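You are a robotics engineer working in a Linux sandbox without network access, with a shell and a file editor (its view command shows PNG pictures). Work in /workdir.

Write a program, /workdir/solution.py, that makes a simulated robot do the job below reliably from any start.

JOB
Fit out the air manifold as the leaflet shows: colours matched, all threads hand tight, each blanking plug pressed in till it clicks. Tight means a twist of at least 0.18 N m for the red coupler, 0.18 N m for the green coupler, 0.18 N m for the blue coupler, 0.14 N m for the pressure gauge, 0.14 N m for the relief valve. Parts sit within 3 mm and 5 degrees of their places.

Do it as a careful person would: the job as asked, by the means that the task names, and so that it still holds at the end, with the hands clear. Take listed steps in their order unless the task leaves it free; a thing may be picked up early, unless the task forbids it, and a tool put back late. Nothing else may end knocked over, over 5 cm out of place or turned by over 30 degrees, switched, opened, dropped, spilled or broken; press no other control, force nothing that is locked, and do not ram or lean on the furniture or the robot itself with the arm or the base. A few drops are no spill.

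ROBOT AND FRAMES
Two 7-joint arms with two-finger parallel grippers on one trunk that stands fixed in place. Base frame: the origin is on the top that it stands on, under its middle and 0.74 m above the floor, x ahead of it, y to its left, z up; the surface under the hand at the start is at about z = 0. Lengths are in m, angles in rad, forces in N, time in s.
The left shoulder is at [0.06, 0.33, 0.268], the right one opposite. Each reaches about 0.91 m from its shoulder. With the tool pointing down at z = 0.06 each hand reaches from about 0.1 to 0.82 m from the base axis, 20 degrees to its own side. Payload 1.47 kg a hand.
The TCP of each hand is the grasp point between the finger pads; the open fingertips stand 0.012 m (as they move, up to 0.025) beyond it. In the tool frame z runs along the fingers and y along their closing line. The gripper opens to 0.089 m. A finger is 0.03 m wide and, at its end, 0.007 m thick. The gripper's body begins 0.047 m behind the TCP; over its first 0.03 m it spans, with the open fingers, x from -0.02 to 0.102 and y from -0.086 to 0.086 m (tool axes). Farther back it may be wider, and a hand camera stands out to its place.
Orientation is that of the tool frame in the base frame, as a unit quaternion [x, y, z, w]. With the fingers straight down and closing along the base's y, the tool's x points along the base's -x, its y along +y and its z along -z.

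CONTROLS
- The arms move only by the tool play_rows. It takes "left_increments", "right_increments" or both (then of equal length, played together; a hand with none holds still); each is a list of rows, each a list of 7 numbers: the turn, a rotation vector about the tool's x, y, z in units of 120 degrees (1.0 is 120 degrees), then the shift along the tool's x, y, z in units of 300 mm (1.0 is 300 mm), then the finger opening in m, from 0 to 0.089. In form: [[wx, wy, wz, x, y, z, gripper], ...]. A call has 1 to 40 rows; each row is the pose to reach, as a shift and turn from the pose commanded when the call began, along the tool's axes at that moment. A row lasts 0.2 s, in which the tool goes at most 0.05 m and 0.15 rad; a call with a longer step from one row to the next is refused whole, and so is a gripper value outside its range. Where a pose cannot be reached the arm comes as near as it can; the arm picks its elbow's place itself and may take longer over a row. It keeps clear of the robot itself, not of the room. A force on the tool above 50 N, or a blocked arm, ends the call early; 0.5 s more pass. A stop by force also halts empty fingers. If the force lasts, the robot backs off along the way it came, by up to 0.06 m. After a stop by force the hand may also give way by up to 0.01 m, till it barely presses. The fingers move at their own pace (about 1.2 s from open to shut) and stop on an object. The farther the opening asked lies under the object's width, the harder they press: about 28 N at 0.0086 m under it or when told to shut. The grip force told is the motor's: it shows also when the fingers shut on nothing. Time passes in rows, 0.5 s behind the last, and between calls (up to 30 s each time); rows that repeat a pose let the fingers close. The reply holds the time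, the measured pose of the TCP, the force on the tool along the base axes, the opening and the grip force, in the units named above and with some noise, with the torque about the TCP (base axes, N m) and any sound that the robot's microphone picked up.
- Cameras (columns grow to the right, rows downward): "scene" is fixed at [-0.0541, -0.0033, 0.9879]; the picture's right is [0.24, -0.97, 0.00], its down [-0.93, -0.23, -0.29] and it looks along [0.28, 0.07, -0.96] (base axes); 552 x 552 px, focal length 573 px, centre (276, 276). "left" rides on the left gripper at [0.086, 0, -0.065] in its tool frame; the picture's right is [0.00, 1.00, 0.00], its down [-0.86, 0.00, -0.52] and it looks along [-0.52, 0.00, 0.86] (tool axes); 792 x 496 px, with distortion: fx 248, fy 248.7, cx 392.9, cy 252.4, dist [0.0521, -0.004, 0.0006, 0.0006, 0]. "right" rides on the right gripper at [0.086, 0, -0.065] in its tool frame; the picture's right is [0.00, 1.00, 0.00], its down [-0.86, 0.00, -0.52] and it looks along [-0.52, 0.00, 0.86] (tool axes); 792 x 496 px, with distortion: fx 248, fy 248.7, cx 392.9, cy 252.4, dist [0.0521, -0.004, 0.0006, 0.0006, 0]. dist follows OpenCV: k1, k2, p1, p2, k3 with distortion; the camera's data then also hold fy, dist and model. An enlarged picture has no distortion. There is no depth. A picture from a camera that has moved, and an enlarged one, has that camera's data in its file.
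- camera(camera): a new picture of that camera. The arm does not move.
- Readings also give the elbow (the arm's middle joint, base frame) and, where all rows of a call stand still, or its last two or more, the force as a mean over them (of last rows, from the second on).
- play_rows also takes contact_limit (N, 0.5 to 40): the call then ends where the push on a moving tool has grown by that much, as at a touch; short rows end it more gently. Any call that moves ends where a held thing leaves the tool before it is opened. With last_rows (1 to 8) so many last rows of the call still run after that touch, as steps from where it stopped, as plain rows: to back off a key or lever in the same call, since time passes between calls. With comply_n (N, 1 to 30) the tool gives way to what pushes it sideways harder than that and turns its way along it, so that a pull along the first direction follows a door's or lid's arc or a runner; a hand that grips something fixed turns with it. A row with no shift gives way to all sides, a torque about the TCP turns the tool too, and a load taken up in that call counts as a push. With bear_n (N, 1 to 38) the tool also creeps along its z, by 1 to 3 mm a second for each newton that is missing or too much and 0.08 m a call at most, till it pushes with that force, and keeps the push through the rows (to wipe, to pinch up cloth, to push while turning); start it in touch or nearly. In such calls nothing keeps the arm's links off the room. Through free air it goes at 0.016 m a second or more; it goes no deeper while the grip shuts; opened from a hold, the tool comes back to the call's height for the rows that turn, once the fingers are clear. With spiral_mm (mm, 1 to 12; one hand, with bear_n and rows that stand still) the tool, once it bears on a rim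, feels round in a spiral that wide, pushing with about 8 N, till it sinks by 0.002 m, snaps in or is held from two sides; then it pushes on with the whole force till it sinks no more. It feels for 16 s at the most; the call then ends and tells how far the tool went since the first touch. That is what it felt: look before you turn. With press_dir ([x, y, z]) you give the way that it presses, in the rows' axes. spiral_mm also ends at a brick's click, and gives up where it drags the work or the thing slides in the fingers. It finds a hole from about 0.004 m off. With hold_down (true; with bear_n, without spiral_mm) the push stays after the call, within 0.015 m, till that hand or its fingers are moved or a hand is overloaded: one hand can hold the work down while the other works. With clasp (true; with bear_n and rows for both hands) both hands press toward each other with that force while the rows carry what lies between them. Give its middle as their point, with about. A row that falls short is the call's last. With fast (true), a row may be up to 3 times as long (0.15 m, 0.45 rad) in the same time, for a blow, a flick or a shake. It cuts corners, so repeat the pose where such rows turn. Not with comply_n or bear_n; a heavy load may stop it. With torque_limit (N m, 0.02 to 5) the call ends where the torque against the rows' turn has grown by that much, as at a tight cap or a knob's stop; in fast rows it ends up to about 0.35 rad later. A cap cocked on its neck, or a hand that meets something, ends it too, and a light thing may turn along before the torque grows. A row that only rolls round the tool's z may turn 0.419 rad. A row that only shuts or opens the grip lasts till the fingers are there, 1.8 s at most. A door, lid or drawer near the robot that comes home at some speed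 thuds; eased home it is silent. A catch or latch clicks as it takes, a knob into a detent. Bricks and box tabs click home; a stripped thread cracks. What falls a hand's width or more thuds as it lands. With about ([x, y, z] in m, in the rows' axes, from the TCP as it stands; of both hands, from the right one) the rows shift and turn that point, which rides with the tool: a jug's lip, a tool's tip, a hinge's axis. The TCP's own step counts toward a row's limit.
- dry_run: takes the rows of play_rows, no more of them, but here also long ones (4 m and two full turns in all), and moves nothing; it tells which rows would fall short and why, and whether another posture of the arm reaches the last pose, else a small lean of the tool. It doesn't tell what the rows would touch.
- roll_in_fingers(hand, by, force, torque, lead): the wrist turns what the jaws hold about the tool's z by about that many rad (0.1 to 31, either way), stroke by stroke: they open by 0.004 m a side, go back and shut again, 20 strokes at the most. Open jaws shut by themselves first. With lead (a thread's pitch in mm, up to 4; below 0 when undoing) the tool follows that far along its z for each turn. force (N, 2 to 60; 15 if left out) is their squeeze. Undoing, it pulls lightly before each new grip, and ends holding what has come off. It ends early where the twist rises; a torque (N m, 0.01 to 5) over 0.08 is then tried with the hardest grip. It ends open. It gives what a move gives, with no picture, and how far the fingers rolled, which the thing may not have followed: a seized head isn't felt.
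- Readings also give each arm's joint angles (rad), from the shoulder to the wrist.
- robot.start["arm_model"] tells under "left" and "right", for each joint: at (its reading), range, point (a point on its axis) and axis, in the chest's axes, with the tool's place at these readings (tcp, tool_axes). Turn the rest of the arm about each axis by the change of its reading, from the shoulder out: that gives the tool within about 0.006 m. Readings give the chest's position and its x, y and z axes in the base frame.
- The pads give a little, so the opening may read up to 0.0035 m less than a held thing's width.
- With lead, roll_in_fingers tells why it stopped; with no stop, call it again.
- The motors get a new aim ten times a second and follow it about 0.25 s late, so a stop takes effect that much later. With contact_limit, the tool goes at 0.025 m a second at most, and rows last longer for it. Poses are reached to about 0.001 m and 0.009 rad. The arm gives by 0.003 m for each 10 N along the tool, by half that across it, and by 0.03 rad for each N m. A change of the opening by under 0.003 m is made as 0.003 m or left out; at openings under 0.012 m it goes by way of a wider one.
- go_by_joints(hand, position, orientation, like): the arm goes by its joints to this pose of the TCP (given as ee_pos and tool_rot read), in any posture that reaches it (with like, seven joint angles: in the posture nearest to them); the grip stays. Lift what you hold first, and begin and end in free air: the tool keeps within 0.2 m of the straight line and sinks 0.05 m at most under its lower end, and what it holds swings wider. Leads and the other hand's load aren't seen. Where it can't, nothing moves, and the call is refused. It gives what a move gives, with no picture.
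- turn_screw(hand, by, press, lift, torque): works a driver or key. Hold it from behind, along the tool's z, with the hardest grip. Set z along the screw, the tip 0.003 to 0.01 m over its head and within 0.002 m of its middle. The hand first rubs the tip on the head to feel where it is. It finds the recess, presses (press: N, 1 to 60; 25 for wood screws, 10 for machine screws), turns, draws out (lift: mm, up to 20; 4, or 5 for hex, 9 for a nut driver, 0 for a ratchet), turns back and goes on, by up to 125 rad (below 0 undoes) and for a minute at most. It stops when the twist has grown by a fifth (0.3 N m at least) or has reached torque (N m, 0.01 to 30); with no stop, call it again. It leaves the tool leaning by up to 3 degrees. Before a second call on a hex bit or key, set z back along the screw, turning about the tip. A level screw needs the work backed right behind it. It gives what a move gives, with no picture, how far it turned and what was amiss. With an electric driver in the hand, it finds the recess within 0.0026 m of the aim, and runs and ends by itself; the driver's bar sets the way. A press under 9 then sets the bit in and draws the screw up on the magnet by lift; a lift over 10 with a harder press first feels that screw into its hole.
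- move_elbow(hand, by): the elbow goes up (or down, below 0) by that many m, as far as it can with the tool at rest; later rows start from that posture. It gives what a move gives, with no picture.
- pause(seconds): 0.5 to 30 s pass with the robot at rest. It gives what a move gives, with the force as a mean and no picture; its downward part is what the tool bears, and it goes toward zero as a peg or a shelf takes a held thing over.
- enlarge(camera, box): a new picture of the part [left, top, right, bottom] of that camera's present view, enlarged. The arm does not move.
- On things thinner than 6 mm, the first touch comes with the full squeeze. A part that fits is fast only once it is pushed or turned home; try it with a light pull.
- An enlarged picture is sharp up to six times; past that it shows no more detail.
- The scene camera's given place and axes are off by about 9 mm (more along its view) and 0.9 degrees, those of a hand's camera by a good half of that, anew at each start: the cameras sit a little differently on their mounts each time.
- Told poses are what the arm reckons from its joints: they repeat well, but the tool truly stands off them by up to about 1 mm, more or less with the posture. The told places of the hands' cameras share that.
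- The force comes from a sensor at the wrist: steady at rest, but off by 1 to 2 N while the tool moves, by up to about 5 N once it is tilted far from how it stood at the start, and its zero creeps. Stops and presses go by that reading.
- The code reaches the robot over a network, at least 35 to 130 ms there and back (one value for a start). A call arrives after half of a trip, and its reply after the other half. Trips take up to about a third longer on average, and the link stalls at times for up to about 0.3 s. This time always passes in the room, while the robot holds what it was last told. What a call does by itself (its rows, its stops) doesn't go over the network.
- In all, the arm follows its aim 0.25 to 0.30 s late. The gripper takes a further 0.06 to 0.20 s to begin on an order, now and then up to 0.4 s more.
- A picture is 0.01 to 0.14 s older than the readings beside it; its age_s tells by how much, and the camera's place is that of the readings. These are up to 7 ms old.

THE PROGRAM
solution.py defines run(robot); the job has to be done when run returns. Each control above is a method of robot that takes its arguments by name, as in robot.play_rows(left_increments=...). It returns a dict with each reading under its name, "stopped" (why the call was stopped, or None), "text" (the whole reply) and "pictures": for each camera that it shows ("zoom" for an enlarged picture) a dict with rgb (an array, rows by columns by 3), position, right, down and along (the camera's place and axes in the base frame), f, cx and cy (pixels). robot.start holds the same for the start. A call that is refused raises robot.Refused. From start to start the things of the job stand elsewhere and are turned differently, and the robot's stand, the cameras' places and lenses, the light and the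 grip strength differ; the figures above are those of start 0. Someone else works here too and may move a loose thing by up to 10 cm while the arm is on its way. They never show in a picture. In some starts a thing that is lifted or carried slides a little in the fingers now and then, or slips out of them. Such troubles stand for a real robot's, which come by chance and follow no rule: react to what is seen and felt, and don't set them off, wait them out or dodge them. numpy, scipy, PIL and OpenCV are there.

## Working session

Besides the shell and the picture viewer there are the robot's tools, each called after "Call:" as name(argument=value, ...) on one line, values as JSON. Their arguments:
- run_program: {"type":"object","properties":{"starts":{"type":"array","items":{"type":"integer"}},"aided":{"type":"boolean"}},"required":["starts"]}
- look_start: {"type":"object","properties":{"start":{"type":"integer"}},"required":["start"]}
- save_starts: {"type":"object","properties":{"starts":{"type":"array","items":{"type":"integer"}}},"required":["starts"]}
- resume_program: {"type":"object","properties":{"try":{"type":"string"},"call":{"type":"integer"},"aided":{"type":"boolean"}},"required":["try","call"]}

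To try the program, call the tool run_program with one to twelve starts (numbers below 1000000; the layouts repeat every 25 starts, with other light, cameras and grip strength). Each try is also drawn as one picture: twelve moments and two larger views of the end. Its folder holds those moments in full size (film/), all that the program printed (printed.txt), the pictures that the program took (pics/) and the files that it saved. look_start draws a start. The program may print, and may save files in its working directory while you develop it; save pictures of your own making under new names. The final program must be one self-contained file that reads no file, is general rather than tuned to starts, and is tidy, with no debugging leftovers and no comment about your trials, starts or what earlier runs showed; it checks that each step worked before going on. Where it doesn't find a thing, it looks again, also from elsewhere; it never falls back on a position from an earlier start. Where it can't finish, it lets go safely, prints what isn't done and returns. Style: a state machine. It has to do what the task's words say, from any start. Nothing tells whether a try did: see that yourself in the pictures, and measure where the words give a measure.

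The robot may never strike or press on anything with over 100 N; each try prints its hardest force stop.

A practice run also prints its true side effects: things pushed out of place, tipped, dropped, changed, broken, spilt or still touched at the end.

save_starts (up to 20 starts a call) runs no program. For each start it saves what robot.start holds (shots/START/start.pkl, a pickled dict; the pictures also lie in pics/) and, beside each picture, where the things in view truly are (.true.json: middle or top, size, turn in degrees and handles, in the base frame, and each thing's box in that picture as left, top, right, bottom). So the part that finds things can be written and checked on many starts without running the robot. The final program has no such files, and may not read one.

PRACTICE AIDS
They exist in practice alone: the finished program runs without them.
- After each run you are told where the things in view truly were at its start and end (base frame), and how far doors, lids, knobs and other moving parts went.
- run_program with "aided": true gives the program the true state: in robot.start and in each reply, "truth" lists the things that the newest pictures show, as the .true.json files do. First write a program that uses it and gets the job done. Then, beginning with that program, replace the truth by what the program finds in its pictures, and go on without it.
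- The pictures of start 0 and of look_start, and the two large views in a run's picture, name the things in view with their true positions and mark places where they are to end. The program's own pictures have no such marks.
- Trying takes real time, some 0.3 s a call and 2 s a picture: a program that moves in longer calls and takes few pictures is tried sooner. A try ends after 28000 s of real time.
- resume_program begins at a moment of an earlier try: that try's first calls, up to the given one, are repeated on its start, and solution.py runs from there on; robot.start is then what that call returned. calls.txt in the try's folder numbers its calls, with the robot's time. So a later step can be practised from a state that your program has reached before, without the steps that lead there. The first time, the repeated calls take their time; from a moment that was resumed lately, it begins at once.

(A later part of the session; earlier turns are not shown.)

```bash
cd /workdir; cat src/60_job.py | head -520
```

```text
# ---------------------------------------------------------------- the job

MOST_ATTEMPTS = 20
HEIGHT_TOLERANCE = 0.0025
SEARCH_PASSES = ((0.0, 0.0), (0.5, 0.1), (0.0, -0.1))


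class State(Enum):
    ORIENT = auto()
    CALIBRATE = auto()
    SURVEY = auto()
    CHOOSE = auto()
    SEARCH = auto()
    EXAMINE = auto()
    GRASP = auto()
    CARRY = auto()
    SET_DOWN = auto()
    SEAT = auto()
    APPROACH = auto()
    TIGHTEN = auto()
    LOOSEN = auto()
    PRESS = auto()
    CHECK = auto()
    RECOVER = auto()
    FINISH = auto()
    END = auto()


@dataclass
class Hunt:
    """A search under way: its passes to come, the cells left in this one, and sightings to examine."""
    passes: list = field(default_factory=lambda: list(SEARCH_PASSES))
    depth: float = 0.0
    cells: list = field(default_factory=list)
    leads: list = field(default_factory=list)


class Job:
    """The state machine; each state is a method that gives the next state."""

    def __init__(self, robot):
        self.robot = robot
        readings = dict(robot.start)
        self.arms = {side: Arm(robot, side, readings) for side in SIDES}
        self.bench = Bench()
        self.planner = Planner({side: arm.chain for side, arm in self.arms.items()}, self.bench)
        self.steps = ([Step(RING, colour) for colour in COLOURS] + [Step(COUPLER, colour) for colour in COLOURS]
                      + [Step(GAUGE, "gauge"), Step(VALVE, "valve")] + [Step(PLUG, colour) for colour in COLOURS])
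        self.step = self.plan = self.arm = self.station = self.failed = None
        self.held = self.doubtful = self.mouth = None
        self.attempts = self.misses = 0
        self.hunt, self.last_seen = Hunt(), {}

    def run(self):
        state = State.ORIENT
        while state is not State.END:
            try:
                state = getattr(self, state.name.lower())()
            except Setback as setback:
                print(f"{self.step or state.name.lower()}: {setback}")
                self.attempts += 1
                self.failed = self.failed if state is State.RECOVER else state
                state = State.RECOVER if self.attempts <= MOST_ATTEMPTS else State.FINISH

    # ------------------------------------------------------------ getting about

    def other(self, arm):
        return self.arms[SIDES[arm.side == "left"]]

    def stations(self, points, opening=WIDE_OPEN, sides=SIDES, **options):
        stations = [station for side, point in product(sides, points)
                    for station in self.planner.stations(side, point, opening, self.arms[side].joints, **options)]
        return sorted(stations, key=cost_of)

    def follow_route(self, arm, goal):
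        loaded = self.held is not None and arm is self.arm
        route = self.planner.route(arm.side, arm.joints, goal, arm.opening, self.other(arm).balls(), loaded)
        for joints in route or ():
            arm.swing(joints)
        return route is not None

    def make_way(self, arm, *stations, gap=0.06):
        """Parks the other arm if it stands in the way of these stations."""
        idle = self.other(arm)
        tops = [arm.joints] + [station.postures[0] for station in stations]
        postures = np.vstack([self.planner.leg(*pair) for pair in zip(tops, tops[1:])]
                             + [station.postures for station in stations])
        balls = arm.chain.balls(postures, WIDE_OPEN)[:, arm.chain.links >= 3].reshape(-1, 3)
        radii = np.tile(arm.chain.radii[arm.chain.links >= 3], len(postures))
        centres, own = (values[idle.chain.links >= 3] for values in idle.balls())
        if ball_gaps(centres[None], own, balls, radii)[0] < gap:
            for joints in self.planner.parking(idle.side, idle.joints, idle.opening, (balls, radii))[:4]:
                if self.follow_route(idle, joints):
                    break

    def travel(self, station, opening=None):
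        """Brings the station's arm to its top, with the fingers at this opening, and gives that arm."""
        self.station, self.arm = station, self.arms[station.side]
        if opening and opening != self.arm.opening:
            self.arm.grip(opening)
        for gap in (0.06, 0.14):
            self.make_way(self.arm, station, gap=gap)
            if self.follow_route(self.arm, station.postures[0]):
                return self.arm
        raise Setback(f"no free way for the {station.side} arm")

    def rise(self, arm):
        """Takes a hand straight up out of the work and on to travelling height."""
        here = arm.aim[0]
        if here[2] < TRAVEL_HEIGHT - 0.005:
            top = self.planner.clear_of_shoulders(at_height(here, TRAVEL_HEIGHT), 0.165)
            arm.glide(at_height(here, min(here[2] + 0.055, TRAVEL_HEIGHT)), top, pace=0.02)

    def over_mouth(self, height):
        """Where the TCP has to be for the held part's top to stand over the port at this height."""
        return at_height(self.mouth, height) - self.station.axes @ self.held.top

    def let_go(self):
        """Opens the fingers and gives the part as it was left."""
        part = self.held.out_of(self.arm.position, self.arm.axes)
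        self.held = None
        self.arm.grip(self.plan.width + 0.012)
        return part

    # ------------------------------------------------------------ looking

    def look_out_over(self, point, cells=()):
        """Brings a hand high over the point, turned so that it sees most cells; gives its arm or None."""
        point = self.planner.clear_of_shoulders(at_height(point, LOOKOUT_HEIGHT), 0.24)

        def cost(station):
            view = self.arms[station.side].expected_view(point, station.axes)
            return station.cost - 0.7 * sum(overlooks(view, cell) for cell in cells)

        stations = self.stations([point])[:100]
        return self.travel(min(stations, key=cost), WIDE_OPEN) if stations else None

    def look_over(self, cells, depth=0.0):
        """Pictures the first cell and those near it, notes their upright parts and strikes them off the list."""
        group = [cell for cell in cells if norm(cell - cells[0]) < 1.5 * CELL]
        arm = self.look_out_over(np.mean(group, axis=0) + depth * self.bench.manifold.back, group)
        seen = [bool(arm) and overlooks(arm.expected_view(), cell) for cell in cells]
        pictures = [(cell, arm.look_closely(cell, 0.75 * CELL)) for cell in compress(cells, seen)]
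        for cell, view in pictures:
            self.bench.renew(cell, find_parts(view, cell))
        cells[:] = list(compress(cells, np.logical_not(seen))) if pictures else cells[1:]
        return pictures

    def cells_round(self, middle, rings, shift=0.0):
        """The cells of the table in so many rings round the middle, the nearest first."""
        offsets = (np.arange(-rings, rings + 1) + shift) * CELL
        cells = [at_height(middle + [x, y, 0], 0.03) for x, y in product(offsets, offsets)]
        cells = [cell for cell in cells if -0.3 < self.bench.depth(cell) < 0.36 and cell[0] > -0.06
                 and norm(cell - self.bench.manifold.middle) < 0.75]
        return sorted(cells, key=lambda cell: norm(cell - middle))

    def sight(self, part, reach):
        return find_top(self.arm.look_closely(part.top, reach + part.kind.width / 2 + 0.008), part, reach)

    def places_taken(self):
        return ([part.middle for part in self.bench.loose]
                + [self.bench.manifold.stud(step.port) for step in self.steps if step.done and step.port != self.step.port])

    def doubt(self, part):
        """Has a part examined that may not lie as was thought."""
        self.bench.forget(part)
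        self.doubtful = part
        self.last_seen[part.kind, part.colour] = part.middle
        return State.EXAMINE

    def on_port(self):
        """The step's part as it would stand on its port, not yet fast."""
        return self.step.part_at(at_height(self.bench.manifold.stud(self.step.port), self.step.kind.seated))

    def doubt_port(self):
        return self.doubt(self.on_port())

    def next_on_port(self):
        """What is to be done with the step's part, now that it stands on its port under an upright hand."""
        kind = self.step.kind
        if kind.twist:
            return State.LOOSEN if self.step.fast else State.TIGHTEN
        return State.PRESS if kind is PLUG else State.CHECK

    # ------------------------------------------------------------ states that look

    def orient(self):
        """Finds the manifold."""
        for arm in self.arms.values():
            arm.glide(at_height(arm.position, max(arm.position[2], LOOKOUT_HEIGHT)))
        for picture in self.robot.start["pictures"].values():
            self.bench.manifold = self.bench.manifold or find_manifold(View(picture))
        spots = [np.array([x, y, 0]) for x in (0.27, 0.15, 0.4) for y in (0.15, -0.15, 0.4, -0.4)]
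        for spot in ([self.bench.manifold.middle] if self.bench.manifold else []) + spots:
            arm = self.look_out_over(spot)
            manifold = arm and find_manifold(arm.look())
            if manifold:
                self.bench.manifold = manifold
                return State.CALIBRATE
        return State.CALIBRATE if self.bench.manifold else State.FINISH

    def calibrate(self):
        """Finds how the next hand's camera sits on its mount, from the bare studs."""
        arm = next((arm for arm in self.arms.values() if not arm.mount.any()), None)
        if arm is None:
            return State.SURVEY
        manifold = self.bench.manifold
        spots = [at_height(manifold.spot(along, depth), 0.11) for along, depth in product(PORTS.values(), (0, 0.05))]
        spots.sort(key=lambda spot: abs(norm(at_height(spot, 0) - arm.chain.foot) - 0.32))
        stations = self.stations(spots[:6], sides=[arm.side], roll=1.2)
        if not stations:
            raise Setback(f"the {arm.side} hand does not reach the manifold")
        self.travel(stations[0], WIDE_OPEN)
        spot = self.station.places[-1]
        ports = sorted(PORTS, key=lambda port: norm(manifold.stud(port) - spot))[:3]
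        aside = 0.06 * unit(at_height(spot, 0) - arm.chain.foot) + 0.04 * UP
        sightings, mount, fitted, agreeing = [], arm.mount, manifold, 0
        for shift, turn in ((0.07 * UP, 0), (0.07 * UP, -1.1), (0, -1.1), (0, 0), (0, 1.1), (aside, 0)):
            arm.glide(spot + shift, axes=tool_down(self.station.yaw + turn))
            reach = 0.014 if agreeing >= 5 else 0.028
            for port in ports:
                view = arm.look_closely(fitted.stud(port), reach + 0.008, mount)
                seen = find_rims(view, STUD_RIMS, fitted.stud(port), reach, material="brass")
                if seen is not None:
                    sightings.append((view, port, view.project(seen)))
            if len(sightings) >= 3:
                mount, fitted, agreeing = fit_mount(sightings, manifold)
        self.rise(arm)
        if agreeing < 10:
            raise Setback(f"the {arm.side} camera's sightings of the studs do not agree")
        arm.mount, self.bench.manifold = mount, fitted
        return State.CALIBRATE

    def survey(self):
        """Looks over the table at both ends of the manifold, where the boards lie."""
        for along in (0.3, -0.29):
            cells = self.cells_round(self.bench.manifold.spot(along, 0.06), 1)
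            while cells:
                self.look_over(cells)
        return State.CHOOSE

    def search(self):
        """Looks for the step's part, outward from where it was last seen; later passes look from elsewhere."""
        step, hunt, manifold = self.step, self.hunt, self.bench.manifold
        if self.bench.parts_for(step):
            return State.CHOOSE
        if hunt.leads:
            self.doubtful = hunt.leads.pop().part
            return State.EXAMINE
        if not hunt.cells:
            if not hunt.passes:
                return State.FINISH
            shift, hunt.depth = hunt.passes.pop(0)
            hunt.cells = self.cells_round(self.last_seen.get((step.kind, step.colour), manifold.middle), 8, shift)
        for cell, view in self.look_over(hunt.cells, hunt.depth):
            for height in (0.003, MANIFOLD_TOP)[:1 + manifold.covers(cell, CELL / 2)]:
                hunt.leads.append(find_stray(view, step.part_at(cell), at_height(cell, height), self.places_taken()))
        hunt.leads = sorted((lead for lead in hunt.leads if lead.is_good), key=lambda lead: lead.score)
        return State.SEARCH

    def examine(self):
        """Measures from two sides how the doubtful part lies, if it is there."""
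        step, part, manifold = self.step, self.doubtful, self.bench.manifold
        spots = [self.planner.clear_of_shoulders(at_height(part.middle - depth * manifold.back, 0.175), 0.2)
                 for depth in (0, 0.07)]
        stations = self.stations(spots[:1], roll=0.9)
        if not stations or stations[0].room < 0:
            stations = sorted(stations + self.stations(spots[1:], roll=0.9), key=cost_of)
        if not stations:
            return State.SEARCH
        arm, views = self.travel(stations[0], WIDE_OPEN), []
        for turn in (-0.8, 0.8):
            arm.glide(self.station.places[-1], axes=tool_down(self.station.yaw + turn))
            views.append(arm.look_closely(part.middle, 0.055))
        self.rise(arm)
        if not all(views):
            return State.SEARCH
        heights = [0.003] + [RING.stored - RING.length] * (part.kind is RING)
        heights += [MANIFOLD_TOP, part.kind.seated - part.kind.length] * manifold.covers(part.middle, 0.03)
        on_port = self.on_port()
        part = (norm(part.middle - on_port.middle) < 0.03 and measure(views, [on_port])
                or measure_near(views, part, heights, self.places_taken()))
        if not part:
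            return State.SEARCH
        self.hunt = Hunt()
        if (part.tilt < 0.2 and norm((part.middle - on_port.middle)[:2]) < 0.004
                and part.top[2] < step.kind.seated + HEIGHT_TOLERANCE):
            self.bench.port_tops[step.port] = max(step.kind.seated, step.mouth)
            step.done = (step.fast or step.kind is RING) and part.top[2] < step.kind.fitted + HEIGHT_TOLERANCE
            return State.CHOOSE if step.done else State.APPROACH
        step.fast = False
        self.bench.note(part)
        return State.CHOOSE

    # ------------------------------------------------------------ states that work

    def choose(self):
        """Takes the next step of the leaflet, and plans how its part gets to the port."""
        step = next((step for step in self.steps if not step.done), None)
        if step is not self.step:
            self.step, self.attempts, self.hunt, self.planner.spurned = step, 0, Hunt(), []
        self.attempts += 1
        if step is None or self.attempts > MOST_ATTEMPTS:
            return State.FINISH
        parts = self.bench.parts_for(step)
        if not parts:
            return State.SEARCH
        part = max(parts, key=lambda part: (not part.is_stored, part.top @ self.bench.manifold.along))
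        self.plan = Chooser(self.planner, self.arms, step).best(part)
        if self.plan is None:
            print(f"{step}: no hand can take the part where it seems to lie")
            return State.FINISH if part.measured else self.doubt(part)
        return State.GRASP

    def grasp(self):
        """Comes down over the part, makes sure of its place and takes it."""
        plan, kind = self.plan, self.step.kind
        part, goal = plan.part, plan.pick.places[-1]
        self.make_way(self.arms[plan.pick.side], plan.pick, plan.place)
        arm = self.travel(plan.pick, plan.opening)
        if part.measured:
            arm.glide(*plan.pick.places[1:3], axes=plan.pick.axes, contact_limit=8)
        else:
            far = near = self.sight(part, 0.012)
            if far is not None:
                arm.glide(at_height(goal + far - part.top, far[2] + 0.044), axes=plan.pick.axes)
                near = self.sight(replace(part, top=far), 0.005)
            if near is None or norm(near - far) > 0.002:
                self.rise(arm)
                return self.doubt(part)
            part, goal = part.moved(near - part.top), goal + near - part.top
            arm.glide(at_height(goal, arm.aim[0][2] - 0.004))
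        grazes = part.measured and goal[2] - fingertip_depth(np.zeros(3), plan.pick.lean) < support_of(part) + 0.002
        if arm.feel_along(goal - 0.002 * grazes * UP, 5, pace=0.003):
            if arm.position[2] > goal[2] + 0.003:
                raise Setback("the fingers met something on the way down")
            arm.glide(arm.position + 0.001 * UP)
        arm.grip(plan.width - (0.003 if kind is RING else 0.011))
        if not arm.holds(plan.width):
            raise Setback("the fingers did not close on the part")
        self.held, self.misses, self.hunt = part.into(at_height(goal, arm.position[2]), plan.pick.axes), 0, Hunt()
        self.bench.take(plan.part)
        arm.glide(arm.aim[0] + 0.02 * UP, pace=0.005)
        self.rise(arm)
        return State.CARRY

    def carry(self):
        """Brings the part over its port, and sights the port and the part in the fingers."""
        step, kind = self.step, self.step.kind
        arm = self.travel(self.plan.place)
        if not self.plan.to_port:
            return State.SET_DOWN
        self.mouth = at_height(self.bench.manifold.stud(step.port), step.mouth)
        arm.glide(self.over_mouth(step.mouth + kind.length + 0.025), axes=self.station.axes)
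        seen = find_rims(arm.look_closely(self.mouth, 0.02), COUPLER.rims if kind is PLUG else STUD_RIMS,
                         self.mouth, 0.003, material="brass")
        self.mouth = self.mouth if seen is None else seen
        part = self.held.out_of(arm.position, arm.axes)
        view = arm.look_closely(part.middle, 0.04)
        if not arm.holds(self.plan.width):
            raise Setback("the part is not in the fingers")
        self.held = self.held.moved(measure_slide(view, part, arm.axes[:, 1]) @ arm.axes)
        return State.SEAT

    def set_down(self):
        """Lowers the part onto its rest until it touches, and lets go."""
        arm, goal = self.arm, self.station.places[-1]
        arm.glide(*self.station.places[1:3], axes=self.station.axes, contact_limit=8)
        if not arm.feel_along(goal - 0.015 * UP, 3) or arm.position[2] > goal[2] + 0.015:
            raise Setback("the table is not felt under the part")
        part = self.let_go()
        self.rise(arm)
        return self.doubt(part)

    def seat(self):
        """Lowers the part onto its stud or into its coupler, feeling for the way in."""
        step, kind, arm = self.step, self.step.kind, self.arm
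        goal, on_rim = self.over_mouth(kind.seated), self.over_mouth(step.mouth + kind.length)
        entered = on_rim[2] - min(0.005, 0.65 * (on_rim[2] - goal[2]))
        arm.glide(on_rim + 0.005 * UP, pace=0.01, contact_limit=8)
        arm.feel_along(goal - 0.003 * UP, 7)
        if arm.position[2] > entered:
            reply = arm.play(arm.still(10), bear_n=10, spiral_mm=5, press_dir=(-UP @ arm.aim[1]).tolist())
            if arm.position[2] > entered + 0.002 * ("sank" in reply["text"]):
                raise Setback("the part does not go down on its port")
        self.let_go()
        self.bench.port_tops[step.port] = max(kind.seated, step.mouth)
        if not self.station.lean:
            return self.next_on_port()
        self.rise(arm)
        return State.APPROACH

    def approach(self):
        """Brings an upright, empty hand over the part that stands on its port."""
        step, kind = self.step, self.step.kind
        stud = self.bench.manifold.stud(step.port)
        reach = kind.beyond - kind.waist if kind.twist else FINGERTIP if kind is PLUG else 0.05
        stations = self.stations([at_height(stud, kind.seated + reach)], kind.width + 0.014, roll=0.5 * bool(kind.twist))
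        if not stations:
            raise Setback("no hand can stand upright over the port")
        arm = self.travel(stations[0], kind.width + 0.014)
        arm.glide(at_height(stud, kind.seated + 0.05), axes=self.station.axes)
        seen = self.sight(self.on_port(), 0.003) if kind.twist else None
        self.mouth = at_height(stud if seen is None or norm((seen - stud)[:2]) > 0.0018 else seen, step.mouth)
        return self.next_on_port()

    def roll(self, most):
        """Turns the part stroke by stroke, by up to this angle; gives why that ended sooner, and how far it went."""
        kind, arm, way, turned, end = self.step.kind, self.arm, int(np.sign(most)), 0.0, ""
        grip = at_height(self.mouth, kind.seated - kind.waist + kind.beyond)
        arm.glide(grip, axes=self.station.axes, contact_limit=8)
        first, last = self.planner.roll_room(arm.side, arm.joints, arm.opening, grip)[::way]
        while turned < abs(most) and not end:
            arm.glide(grip - way * turned / (2 * np.pi) * THREAD_PITCH * UP, axes=tool_down(self.station.yaw - first))
            reply = arm.command("roll_in_fingers", hand=arm.side, by=last - first, lead=way * THREAD_PITCH * 1000,
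                                torque=kind.twist * (1 if way > 0 else 2))
            arm.aim_here()
            turned, end = turned + max(0.5, abs(reply["fingers rolled"])), reply["stopped"] or ""
        return end, turned

    def tighten(self):
        """Rolls the seated part down its thread until the twist is reached."""
        end, turned = self.roll(2 * THREAD_ANGLE)
        if "twist" not in end:
            raise Setback(f"the thread does not come tight. {end}")
        self.step.fast = True
        if turned > 0.6 * THREAD_ANGLE:
            return State.CHECK
        self.rise(self.arm)
        return self.doubt_port()

    def loosen(self):
        """Undoes a thread that came tight too early, and sets the part on its stud anew."""
        arm = self.arm
        self.roll(-0.5 * THREAD_ANGLE)
        arm.feel_along(arm.aim[0] - 0.006 * UP, 5)
        arm.grip(self.step.kind.width + 0.012)
        self.step.fast = False
        self.attempts += 2
        return State.TIGHTEN if self.attempts <= MOST_ATTEMPTS else State.FINISH

    def press(self):
        """Pushes the plug home with the closed fingertips, no harder than it takes."""
        arm = self.arm
        top = at_height(self.mouth, PLUG.seated + FINGERTIP)
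        arm.glide(at_height(arm.aim[0], top[2] + 0.012), top + 0.012 * UP)
        arm.grip(0.0)
        arm.sounds.clear()
        arm.feel_along(top - 0.004 * UP, 4)
        for force in (20, 26, 32, 38, 38):
            if not arm.sounds:
                arm.bear(force)
        if not arm.sounds:
            arm.feel_along(arm.aim[0] - 0.0025 * UP, 7, pace=0.0003)
        arm.back_off(0.025)
        self.step.fast = self.step.fast or bool(arm.sounds)
        if not self.step.fast:
            raise Setback("the plug does not click")
        return State.CHECK

    def check(self):
        """Looks whether the part stands at its fitted height on its port."""
        kind, arm = self.step.kind, self.arm
        top = at_height(self.mouth, kind.fitted)
        arm.glide(at_height(arm.aim[0], top[2] + 0.05))
        if arm.opening < 0.03:
            arm.grip(0.04)
        view = arm.look_closely(top, 0.018 + kind.width / 2)
        seen = find_top(view, self.step.part_at(top), 0.008)
        self.rise(arm)
        part = seen is not None and identify(view, kind, seen)
        if not part or part.colour != self.step.colour:
            return self.doubt_port()
        ray = unit(seen - view.position)
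        proud = ray[2] * ((top - seen)[:2] @ ray[:2]) / (ray[:2] @ ray[:2])
        if abs(proud) > 0.0032 or abs(np.cross(unit(ray * [1, 1, 0]), top - seen)[2]) > 0.002:
            return self.doubt_port()
        self.step.done = True
        return State.CHOOSE

    # ------------------------------------------------------------ states that put things right

    def recover(self):
        """Gets the working hand clear after a setback, and decides where to take the work up again."""
        arm, failed = self.arm, self.failed
        if self.held:
            self.robot.pause(seconds=2)
            arm.grip(arm.opening)
            if not arm.holds(self.plan.width):
                part = self.let_go()
                self.rise(arm)
                return self.doubt(part.laid(at_height(part.middle, 0), 0))
        self.planner.spurned += [self.station] if self.station else []
        if self.held:
            self.rise(arm)
            self.misses += 1
            if self.misses >= 2 or not self.plan.to_port:
                self.plan = Chooser(self.planner, self.arms, self.step).aside(self.plan, self.held) or self.plan
            return State.CARRY
        if failed in (State.GRASP, State.SEAT, State.TIGHTEN, State.LOOSEN):
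            arm.grip(self.step.kind.width + 0.012 if failed is not State.GRASP else self.plan.opening)
        for arm in self.arms.values():
            arm.unwind()
            self.rise(arm)
        if failed in (State.GRASP, State.SET_DOWN):
            return self.doubt(self.plan.part)
        if failed in (State.SEAT, State.APPROACH, State.TIGHTEN, State.LOOSEN, State.PRESS, State.CHECK):
            return self.doubt_port()
        return failed

    def finish(self):
        """Sets down what is held, takes the hands clear and tells what is not done."""
        try:
            if self.held:
                self.arm.feel_along(at_height(self.arm.aim[0], 0.01), 4)
                self.let_go()
            for arm in self.arms.values():
                if arm.position[2] < TRAVEL_HEIGHT - 0.005:
```

```bash
cd /workdir; tail -15 src/60_job.py; cat src/25_rims.py src/27_shape.py
```

```text
                self.let_go()
            for arm in self.arms.values():
                if arm.position[2] < TRAVEL_HEIGHT - 0.005:
                    arm.grip(max(arm.opening, min(arm.width + 0.012, WIDE_OPEN)))
                self.rise(arm)
        except Setback as setback:
            print(f"the hands are not clear: {setback}")
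        for step in self.steps:
            if not step.done:
                print(f"not done: {step}")
        return State.END


def run(robot):
    Job(robot).run()


LEVEL = np.eye(3)[:2]
HUES = {"red": (0, 13, 0.45), "green": (132, 40, 0.25), "blue": (228, 20, 0.42), "yellow": (50, 13, 0.4)}


def square_to(axis):
    """Two unit vectors square to the axis and to each other, the first one level."""
    first = unit(np.cross(axis, UP if abs(axis[2]) < 0.9999 else LEVEL[0]))
    return np.array([first, np.cross(axis, first)])


def circle(middle, radius, plane=LEVEL, count=48):
    return middle + radius * heading(np.linspace(0, 2 * np.pi, count, endpoint=False))[:, :2] @ plane


def square_grid(middle, reach, step, plane=LEVEL):
    """Points of a square round the middle; columns run along the plane's first vector."""
    offsets = np.arange(-round(reach / step), round(reach / step) + 1) * step
    return middle + np.stack(np.meshgrid(offsets, offsets), -1) @ plane


def material_mask(rgb, material):
    """Where a picture shows a colour, or brass, black or pale stuff."""
    hsv = cv2.cvtColor(cv2.GaussianBlur(np.float32(rgb) / 255, (0, 0), 0.7), cv2.COLOR_RGB2HSV)
    hue, strength, light = np.moveaxis(hsv, -1, 0)
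    if material in HUES:
        middle, spread, least = HUES[material]
        return (np.abs((hue - middle + 180) % 360 - 180) < spread) & (strength > least) & (light > 0.08)
    if material == "brass":
        return (hue > 15) & (hue < 70) & (strength + (hue - 30) / 60 > 0.68)
    if material == "black":
        return light < 0.2
    return (strength < 0.3) & (light > 0.25)


def edge_field(patch):
    """Each pixel's edge as a complex number: twice its direction, and its strength from 0 to 1."""
    patch = cv2.GaussianBlur(np.sqrt(patch.astype(np.float32)), (0, 0), 1.2)
    across, down = (cv2.Sobel(patch, cv2.CV_32F, *order, scale=1 / 8) for order in ((1, 0), (0, 1)))
    edges = ((across + 1j * down) ** 2).sum(-1)
    return edges / (np.abs(edges) + 0.12 ** 2)


def rim_scores(view, rims, near, reach, step):
    """How well level circles (radius, depth under the top, share seen) fit round each point."""
    seen = []
    for radius, depth, share in rims:
        scale = (view.position[2] - near[2]) / (view.position[2] - near[2] + depth)
        facing = azimuth(view.position - near)
        angles = facing + share * np.linspace(-np.pi, np.pi, int(720 * share), endpoint=False)
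        places = (view.position - near) * (1 - scale) + radius * scale * heading(angles)
        seen.append((places[:, :2] / step, angles))
    places, angles = (np.concatenate(parts) for parts in zip(*seen))
    half = int(np.abs(places).max()) + 2
    kernel = np.zeros((2 * half + 1,) * 2, complex)
    np.add.at(kernel, tuple(np.round(places + half).astype(int).T[::-1]), np.exp(2j * angles) / len(angles))
    grid = square_grid(near, reach + half * step, step)
    edges = edge_field(view.sample(grid)) * view.sees(grid, margin=4)
    scores = sum(cv2.filter2D(np.float32(part(edges)), -1, np.float32(part(kernel))) for part in (np.real, np.imag))
    return scores[half:-half, half:-half], grid[half:-half, half:-half]


def fit_rim(view, middle, radius, band):
    """The middle of the level circle that fits the edge within band of the given one."""
    angles = np.linspace(0, 2 * np.pi, 96, endpoint=False)
    spokes = heading(angles)
    for width in (band, 0.6 * band):
        offsets = np.linspace(-2 * width, 2 * width, 81)
        colours = np.sqrt(view.sample(middle + spokes[:, None] * (radius + offsets)[:, None]).astype(float))
        slope = norm(gaussian_filter1d(gaussian_filter1d(colours, 0.7, 0, mode="wrap"), 3, 1, order=1))
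        slope *= np.exp(-0.5 * (offsets / width) ** 2)
        found, weights = offsets[slope.argmax(1)], np.minimum(1, slope.max(1) / np.median(slope.max(1) + 1e-9))
        design = np.c_[spokes[:, :2], np.ones(len(spokes))]
        misfit = np.zeros(len(found))
        for _ in range(8):
            trust = weights / np.hypot(1, misfit / (0.2 * band))
            change = np.linalg.lstsq(design * trust[:, None], found * trust, rcond=None)[0]
            misfit = found - design @ change
        middle, radius = middle + np.r_[change[:2], 0], radius + change[2]
    return middle


def find_rims(view, rims, near, reach, least=0.55, material=None):
    """The middle of the top that shows these circles, within reach of a point at its height, or None."""
    if view is None:
        return None
    radius, depth, _ = rims[0]
    step = max(0.00015, 0.6 * norm(view.position - near) / view.focus[0], radius / 70)
    scores, grid = rim_scores(view, rims, near, reach, step)
    if material:
        share = cv2.blur(np.float32(material_mask(view.sample(grid), material)), (int(2 * radius / step),) * 2)
        scores = scores * (share > 0.4)
    best = np.unravel_index(scores.argmax(), scores.shape)
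    if scores[best] < least:
        return None
    return fit_rim(view, grid[best] - depth * UP, radius, max(0.0005, 2.5 * step)) + depth * UP


# ---------------------------------------------------------------- matching a part's shape

SHADES = np.array([[(k * 5 % 7) * 40, (k * 3 % 5) * 60, (k % 3) * 120] for k in range(16)], np.uint8)


class Patch:
    """A picture laid onto a plane through a part's middle, to be matched with drawings of that part."""

    def __init__(self, view, part, reach, step, plane=LEVEL):
        self.eye, self.middle, self.plane, self.step = view.position, part.middle, plane, step
        self.half = round(0.042 / step)
        self.shifts = square_grid(np.zeros(3), reach, step, plane)
        grid = square_grid(self.middle, (len(self.shifts) // 2 + self.half) * step, step, plane)
        rgb = view.sample(grid)
        edges = edge_field(rgb) * view.sees(grid, margin=4)
        self.materials = sorted({section.material for section in part.kind.sections})
        masks = [material_mask(rgb, part.colour if name == "colour" else name) for name in self.materials]
        self.maps = np.float32([edges.real, edges.imag, *masks])

    def outline(self, points):
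        """The outline of these points as the eye sees it on the plane, in sixteenths of a pixel."""
        normal, rays = np.cross(*self.plane), points - self.eye
        flat = self.eye + rays * ((self.middle - self.eye) @ normal / (rays @ normal))[:, None]
        pixels = (flat - self.middle) @ self.plane.T / self.step + self.half
        return cv2.convexHull(np.int32(16 * (pixels - 0.5 * unit(pixels - pixels.mean(0)))))

    def draw(self, part):
        """Numbers each pixel by the face that it shows: side, end or bore of one of the sections."""
        faces = np.zeros((2 * self.half + 1,) * 2, np.uint8)
        plane, from_top = square_to(part.axis), (self.eye - part.middle) @ part.axis > 0
        for k, section in list(enumerate(part.kind.sections))[::-1 if from_top else 1]:
            near, far = (part.top - depth * part.axis for depth in section[:2][::1 if from_top else -1])
            end = circle(near, section.radius, plane)
            shapes = [np.vstack([end, circle(far, section.radius, plane)]), end, circle(near, section.bore, plane)]
            for face, points in enumerate(shapes[:3 if section.bore else 2]):
                cv2.fillConvexPoly(faces, self.outline(points), 3 * k + face + 1, shift=4)
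        return faces

    def compare(self, part):
        """At each of the shifts: how well the part's edges fit, and the share of it that has its colours.

        Edges across the drawing's main way count for more, so that a thin shape does not fit any straight line.
        """
        faces = self.draw(part)
        edges = edge_field(SHADES[faces])
        main_way = edges.sum() / (np.abs(edges).sum() + 1e-9)
        edges *= 1 - (np.exp(-1j * np.angle(edges)) * main_way).real
        edges /= np.abs(edges).sum() + 1e-9
        of_section = [self.materials.index(section.material) for section in part.kind.sections]
        stuff = np.array([-1] + [index for own in of_section for index in (own, own, -1)])[faces]
        areas = [(stuff == index) / (1 + (stuff >= 0).sum()) for index in range(len(self.materials))]
        sums = [cv2.matchTemplate(layer, np.float32(kernel), cv2.TM_CCORR)
                for layer, kernel in zip(self.maps, [edges.real, edges.imag, *areas])]
        return sum(sums[:2]), sum(sums[2:])


class Match(NamedTuple):
    score: float
    share: float
    part: "Part"

    @property
    def is_good(self):
        return self.score > 0.8 and self.share > 0.55


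def best_of(matches):
    return max(matches, key=lambda match: match.score)


def match(patches, part, allowed=True):
    """The part at the allowed shift at which it fits all patches best."""
    edges, shares = np.mean([patch.compare(part) for patch in patches], axis=0)
    scores = (edges + 0.5 * shares) * allowed
    best = np.unravel_index(scores.argmax(), scores.shape)
    return Match(scores[best], shares[best], part.moved(patches[0].shifts[best]))


def refine(patches, part, hinges=()):
    """Climbs to the best fit by moves toward the eyes and turns about the hinges."""
    sight = unit(np.mean([patch.eye for patch in patches], axis=0) - part.middle)
    best = match(patches, part)
    for size in (4, 4, 4, 2, 2, 1, 1, 0.5):
        tries = [best.part.moved(sign * size * 0.0008 * sight) for sign in (-1, 1)]
        tries += [best.part.turned(sign * size * 0.03 * hinge) for hinge in hinges for sign in (-1, 1)]
        best = best_of([best] + [match(patches, other) for other in tries])
    return best
```

```bash
cd /workdir; cat src/30_find.py
```

```text
# ---------------------------------------------------------------- the things of the job

COLOURS = ("red", "green", "blue")
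BOARD_TOP, PEG_TOP, MANIFOLD_TOP = 0.005, 0.022, 0.042
TAG_OFFSET = 0.0165
PORTS = {"gauge": 0.135, "red": 0.062, "green": 0.0, "blue": -0.062, "valve": -0.125}
STUD_TOPS = {"gauge": 0.056, "red": 0.060, "green": 0.060, "blue": 0.060, "valve": 0.056}
STUD_RIMS = ((0.0053, 0, 1), (0.0062, 0.001, 0.4))
THREAD_PITCH, THREAD_ANGLE = 0.001337, 21.0
CELL = 0.14


class Section(NamedTuple):
    """A round piece of a part, between two depths under its top."""
    start: float
    end: float
    radius: float
    bore: float
    material: str


@dataclass(frozen=True)
class Kind:
    """A sort of part.

    rims are the circles that its top shows. It is gripped at its waist, which lies that far under its top,
    is that wide and is held that far beyond the TCP. stored, seated and fitted are heights of its top:
    on its board, set on its port, and fast. tilts are those at which it may come to rest.
    """
    name: str
    sections: tuple
    rims: tuple
    width: float
    waist: float
    beyond: float
    stored: float
    seated: float
    fitted: float
    tilts: tuple = (0, np.pi / 2, np.pi)
    twist: float = 0.0

    @property
    def length(self):
        return self.sections[-1].end


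def profile(*pieces):
    """Sections from the top down, each given by length, radius and bore in mm, and its material."""
    ends = np.cumsum([piece[0] for piece in pieces]) / 1000
    return tuple(Section(end - length / 1000, end, radius / 1000, bore / 1000, material)
                 for end, (length, radius, bore, material) in zip(ends, pieces))


RING = Kind("sealing ring", profile((4, 11.7, 7, "pale")), rims=((.0068, 0, 1), (.0119, 0, 1)),
            width=.024, waist=.002, beyond=.0205, stored=.017, seated=.050, fitted=.050,
            tilts=(0, 0.4, 0.8, 1.15, np.pi / 2))
COUPLER = Kind("coupler", profile((5, 10, 5, "brass"), (22.5, 13.5, 0, "colour"), (4.5, 10.3, 0, "brass"),
                                  (14, 11.6, 6.5, "brass")), rims=((.0103, 0, 1), (.0042, .001, 1)),
               width=.027, waist=.016, beyond=.008, stored=.051, seated=.1005, fitted=.096, twist=0.28)
GAUGE = Kind("pressure gauge", profile((0.1, 22, 0, "pale"), (4.9, 24.8, 0, "pale"), (13.5, 24.8, 0, "black"),
                                       (19.5, 10.5, 6.5, "brass")),
             rims=((.0214, -.001, 1), (.0248, 0, 1)), tilts=(0, 0.98, np.pi / 2, np.pi),
             width=.050, waist=.009, beyond=.010, stored=.043, seated=.0885, fitted=.084, twist=0.23)
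VALVE = Kind("relief valve", profile((1.2, 6.3, 0, "brass"), (6, 8, 0, "brass"), (4.3, 4, 0, "pale"),
                                     (23, 11.1, 0, "brass"), (13.5, 11.6, 6.5, "brass")),
             rims=((.008, .001, 1), (.0066, 0, 1)),
             width=.024, waist=.026, beyond=.016, stored=.053, seated=.0985, fitted=.094, twist=0.23)
PLUG = Kind("blanking plug", profile((2, 6.7, 0, "colour"), (18, 8.6, 0, "colour"), (4, 7.5, 0, "pale"),
                                     (15, 3.7, 0, "pale")), rims=((.0086, .001, 1), (.0068, 0, 1)),
            width=.018, waist=.010, beyond=.016, stored=.046, seated=.1215, fitted=.120)
KINDS = (GAUGE, COUPLER, VALVE, RING, PLUG)


@dataclass(eq=False)
class Part:
    """A part in the room or in a hand's own axes; its axis points from its foot to its top."""
    kind: Kind
    colour: str
    top: np.ndarray
    axis: np.ndarray
    measured: bool = False

    @property
    def middle(self):
        return self.top - self.kind.length / 2 * self.axis

    @property
    def waist(self):
        return self.top - self.kind.waist * self.axis

    @property
    def tilt(self):
        return np.arccos(np.clip(self.axis[2], -1, 1))

    @property
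    def is_upright(self):
        return self.tilt < 0.12

    @property
    def is_stored(self):
        return self.is_upright and abs(self.top[2] - self.kind.stored) < 0.0025

    @property
    def lowest(self):
        return min(self.top[2] - depth * self.axis[2] - section.radius * np.sin(self.tilt)
                   for section in self.kind.sections for depth in section[:2])

    def moved(self, shift):
        return replace(self, top=self.top + shift)

    def turned(self, turn):
        axis = Rotation.from_rotvec(turn).apply(self.axis)
        return replace(self, top=self.middle + self.kind.length / 2 * axis, axis=axis)

    def laid(self, spot, tilt, toward=0.0):
        """The same part with its middle over the spot, resting at the spot's height."""
        axis = np.sin(tilt) * heading(np.array(toward)) + np.cos(tilt) * UP
        part = replace(self, top=spot + self.kind.length / 2 * axis, axis=axis)
        return part.moved((spot[2] - part.lowest) * UP)

    def out_of(self, position, axes):
        return replace(self, top=position + axes @ self.top, axis=axes @ self.axis)

    def into(self, position, axes):
        return replace(self, top=(self.top - position) @ axes, axis=self.axis @ axes)


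@dataclass(eq=False)
class Step:
    """One part to be fitted to one port."""
    kind: Kind
    port: str
    fast: bool = False
    done: bool = False

    @property
    def colour(self):
        return self.port if self.kind in (COUPLER, PLUG) else None

    @property
    def mouth(self):
        """The height at which the part's foot meets its stud or coupler."""
        return COUPLER.fitted if self.kind is PLUG else STUD_TOPS[self.port]

    def part_at(self, top):
        return Part(self.kind, self.colour, top, UP)

    def __str__(self):
        return f"{self.kind.name} on the {self.port} port"


@dataclass
class Manifold:
    """Where the manifold lies: its middle stud at table height, and the way to its inlet."""
    middle: np.ndarray
    along: np.ndarray

    @property
    def back(self):
        return np.cross(self.along, UP)

    def stud(self, port):
        return at_height(self.middle + PORTS[port] * self.along, STUD_TOPS[port])

    def spot(self, along, depth):
        return self.middle + along * self.along + depth * self.back

    def room(self, points):
        """Distance of points from the manifold's body and inlet, below zero inside."""
        local = (points - self.middle) @ np.array([self.along, self.back, UP]).T
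        outside = np.abs(local - [0.0175, 0, 0]) - [0.1725, 0.0225, MANIFOLD_TOP]
        return norm(np.maximum(outside, 0)) + np.minimum(outside.max(-1), 0)

    def covers(self, point, margin=0.003):
        return bool(self.room(at_height(point, 0)) < margin)


class Bench:
    """What is known of the things on the table."""

    def __init__(self):
        self.manifold = None
        self.loose = []
        self.pegs = []
        self.port_tops = dict(STUD_TOPS)

    def note(self, part):
        """Enters a part that was seen, in place of its earlier sighting and of what stood there."""
        def is_outdated(old):
            same = (old.kind, old.colour) == (part.kind, part.colour) and part.kind is not RING
            return same or norm((old.top - part.top)[:2]) < 0.018
        self.loose = [old for old in self.loose if not is_outdated(old)] + [part]

    def forget(self, part):
        self.loose = [other for other in self.loose if other is not part]

    def renew(self, cell, parts):
        """Enters the upright parts seen in a cell, in place of those that were known there."""
        self.loose = [old for old in self.loose if old.measured or np.abs(old.top - cell)[:2].max() > 0.45 * CELL]
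        for part in parts:
            known = any(old.measured and norm((old.top - part.top)[:2]) < 0.025 for old in self.loose)
            if not known and not self.manifold.covers(part.top):
                self.note(part)

    def take(self, part):
        self.forget(part)
        if part.is_stored:
            self.pegs.append((part.top, PEG_TOP, 0.011 if part.kind is PLUG else 0.006))

    def parts_for(self, step):
        return [part for part in self.loose if (part.kind, part.colour) == (step.kind, step.colour)]

    def depth(self, points):
        """How far points lie behind the manifold, toward the leaflet and the wall."""
        if self.manifold is None:
            return points[..., 0] - 0.2
        return (points - self.manifold.middle) @ self.manifold.back

    def room_to_wall(self, points):
        return 0.44 - self.depth(points)

    def room_to_leaflet(self, points):
        """Distance from the strip along the wall in which the leaflet leans and tall things stand."""
        return np.maximum((0.14 + 0.73 * points[..., 2] - self.depth(points)) / 1.24, points[..., 2] - 0.29)

    def room_to_things(self, centres, radii, skip):
        """For each set of balls, its least gap to the manifold and the parts, without those that stand at skip."""
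        if self.manifold is None:
            return np.ones(len(centres))
        posts = [(self.manifold.stud(port), top, 0.025 if port == "gauge" and top > 0.07 else 0.013)
                 for port, top in self.port_tops.items()]
        posts += [(part.waist, max(part.top[2], 2 * part.middle[2] - part.lowest), part.kind.width / 2)
                  for part in self.loose]
        balls = np.array([[*place[:2], z, radius] for place, top, radius in posts + self.pegs
                          if skip is None or norm((place - skip)[:2]) > 0.01
                          for z in np.arange(top - 0.8 * radius, -radius, -radius)])
        return np.minimum(ball_gaps(centres, radii, balls[:, :3], balls[:, 3]),
                          (self.manifold.room(centres) - radii).min(1))


# ---------------------------------------------------------------- finding things

def blobs(view, mask, z):
    """Middle and area of each patch of the mask, as if it lay level at this height."""
    count, labels, stats, middles = cv2.connectedComponentsWithStats(mask.astype(np.uint8))
    found = []
    for k in range(1, count):
        if stats[k, cv2.CC_STAT_AREA] >= 6:
            middle, right, below = view.on_plane(middles[k] + [[0, 0], [1, 0], [0, 1]], z)
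            found.append((middle, stats[k, cv2.CC_STAT_AREA] * norm(np.cross(right - middle, below - middle))))
    return found


def find_manifold(view):
    """Looks for the red, green and blue tags in a row; gives the manifold or None."""
    tags = [[middle for middle, area in blobs(view, material_mask(view.rgb, colour), MANIFOLD_TOP)
             if 1.2e-4 < area < 1.2e-3 and norm(middle) < 0.8] for colour in COLOURS]
    best, least = None, 0.014
    for red, green in product(*tags[:2]):
        if abs(norm(red - green) - PORTS["red"]) > 0.01:
            continue
        for blue in tags[2]:
            misfit = norm(red + blue - 2 * green) + abs(norm(red - blue) - 2 * PORTS["red"])
            along = unit(red - blue)
            if misfit < least and along[1] > 0:
                middle = (red + green + blue) / 3 + TAG_OFFSET * np.cross(along, UP)
                best, least = Manifold(at_height(middle, 0), along), misfit
    return best


def identify(view, kind, top):
    """The upright part whose top was outlined here, or None if its colours are not those of its kind."""
    inner, outer, depth, materials, least = {
        COUPLER: (.0112, .0128, .004, COLOURS, 0.45), PLUG: (.001, .006, 0, COLOURS, 0.9),
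        VALVE: (.001, .006, 0, ("yellow",), 0.9), RING: (.008, .011, 0, ("pale",), 0.5),
        GAUGE: (.005, .020, 0, ("pale",), 0.5)}[kind]
    band = view.sample([circle(top - depth * UP, radius) for radius in np.linspace(inner, outer, 6)])
    share, material = max((material_mask(band, material).mean(), material) for material in materials)
    return Part(kind, material if material in COLOURS else None, top, UP) if share > least else None


def find_top(view, part, reach):
    """Where the top of an upright part stands, within reach of its given place; None if it is not there."""
    if view is None:
        return None
    if part.kind is PLUG:
        found = match([Patch(view, part, reach, 0.0003)], part)
        return found.part.top if found.is_good else None
    if part.kind is RING and not part.is_stored:
        return find_rims(view, RING.rims[::-1], part.top, reach, least=0.4)
    return find_rims(view, part.kind.rims, part.top, reach)


def overlooks(view, cell):
    """Whether the camera sees all of a square cell of the table, steeply enough."""
    corners = cell + CELL / 2 * np.array([[-1, -1, 0], [-1, 1, 0], [1, -1, 0], [1, 1, 0]])
    return bool(view.sees(corners, margin=3).all() and unit(cell - view.position)[2] < -0.74)


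def find_parts(view, cell):
    """The upright parts in a cell of the table."""
    found = []
    for kind in KINDS:
        step = 0.0008 if kind is GAUGE else 0.0004
        scores, grid = rim_scores(view, kind.rims, at_height(cell, kind.stored), 0.52 * CELL, step)
        peaks = (scores == cv2.dilate(scores, np.ones((25, 25)))) & (scores > (0.45 if kind is PLUG else 0.6))
        for top in grid[peaks][np.argsort(-scores[peaks])]:
            if all(norm((top - other.top)[:2]) > other.kind.width / 2 + 0.008 for other in found):
                part = identify(view, kind, top)
                found += [part] if part else []
    return found


def rough_matches(views, part, spot, reach, taken):
    """For each way that the part may rest, its best fit within reach of the spot and away from the places taken."""
    matches = []
    for tilt in part.kind.tilts:
        poses = [part.laid(spot, tilt, toward) for toward in (ALL_YAWS if np.sin(tilt) > 0.01 else [0.0])]
        patches = [Patch(view, poses[0], reach, 0.0008) for view in views]
        allowed = np.all([norm((spot + patches[0].shifts - place)[..., :2]) > 0.014 for place in taken], axis=0)
        matches.append(best_of(match(patches, pose, allowed) for pose in poses))
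    return matches


def find_stray(view, part, spot, taken):
    """The part as it lies in the cell round the spot and at the spot's height."""
    rough = best_of(rough_matches([view], part, spot, 0.54 * CELL, taken))
    return best_of(rough_matches([view], part, at_height(rough.part.middle, spot[2]), 0.012, taken))


def measure(views, guesses):
    """The pose of a part from two close pictures, starting from these guesses; None if it is at none of them."""
    fits = [refine([Patch(view, guess, 0.004, 0.0003) for view in views], guess, square_to(guess.axis))
            for guess in guesses]
    fits = [fit for fit in fits if fit.is_good
            and all(match([Patch(view, fit.part, 0.0009, 0.0003)], fit.part).score > 0.72 for view in views)]
    if not fits:
        return None
    found = best_of(fits).part
    if found.kind is RING and found.axis[2] < 0:
        found = found.turned(np.pi * square_to(found.axis)[0])
    rest = min(0, np.pi / 2, np.pi, key=lambda tilt: abs(tilt - found.tilt))
    if abs(rest - found.tilt) < 0.1:
        found = found.turned((found.tilt - rest) * square_to(found.axis)[0])
    return replace(found, measured=True)


def measure_near(views, part, heights, taken):
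    """The pose of a part that rests in any way near its given place, at one of these heights; or None."""
    rough = [fit for height in heights
             for fit in rough_matches(views, part, at_height(part.middle, height), 0.025, taken)]
    return measure(views, [fit.part for fit in sorted(rough, key=lambda fit: -fit.score)[:5]])


def measure_slide(view, part, closing):
    """How far a part has slid between the fingers, which close along this direction."""
    sight = unit(view.position - part.middle)
    plane = np.array([closing, np.cross(sight, closing)])
    patches = [Patch(view, part, 0.011, 0.0003, plane)]
    between = np.abs(patches[0].shifts @ closing) < 0.002
    stayed = match(patches, part, norm(patches[0].shifts) < 0.0025)
    slid = best_of(match(patches, part.moved(shift * sight), between) for shift in np.arange(-0.012, 0.0121, 0.001))
    slide = slid.part.top - part.top
    return (slide - slide @ closing * closing) * (slid.score > max(0.35, stayed.score + 0.1))
```

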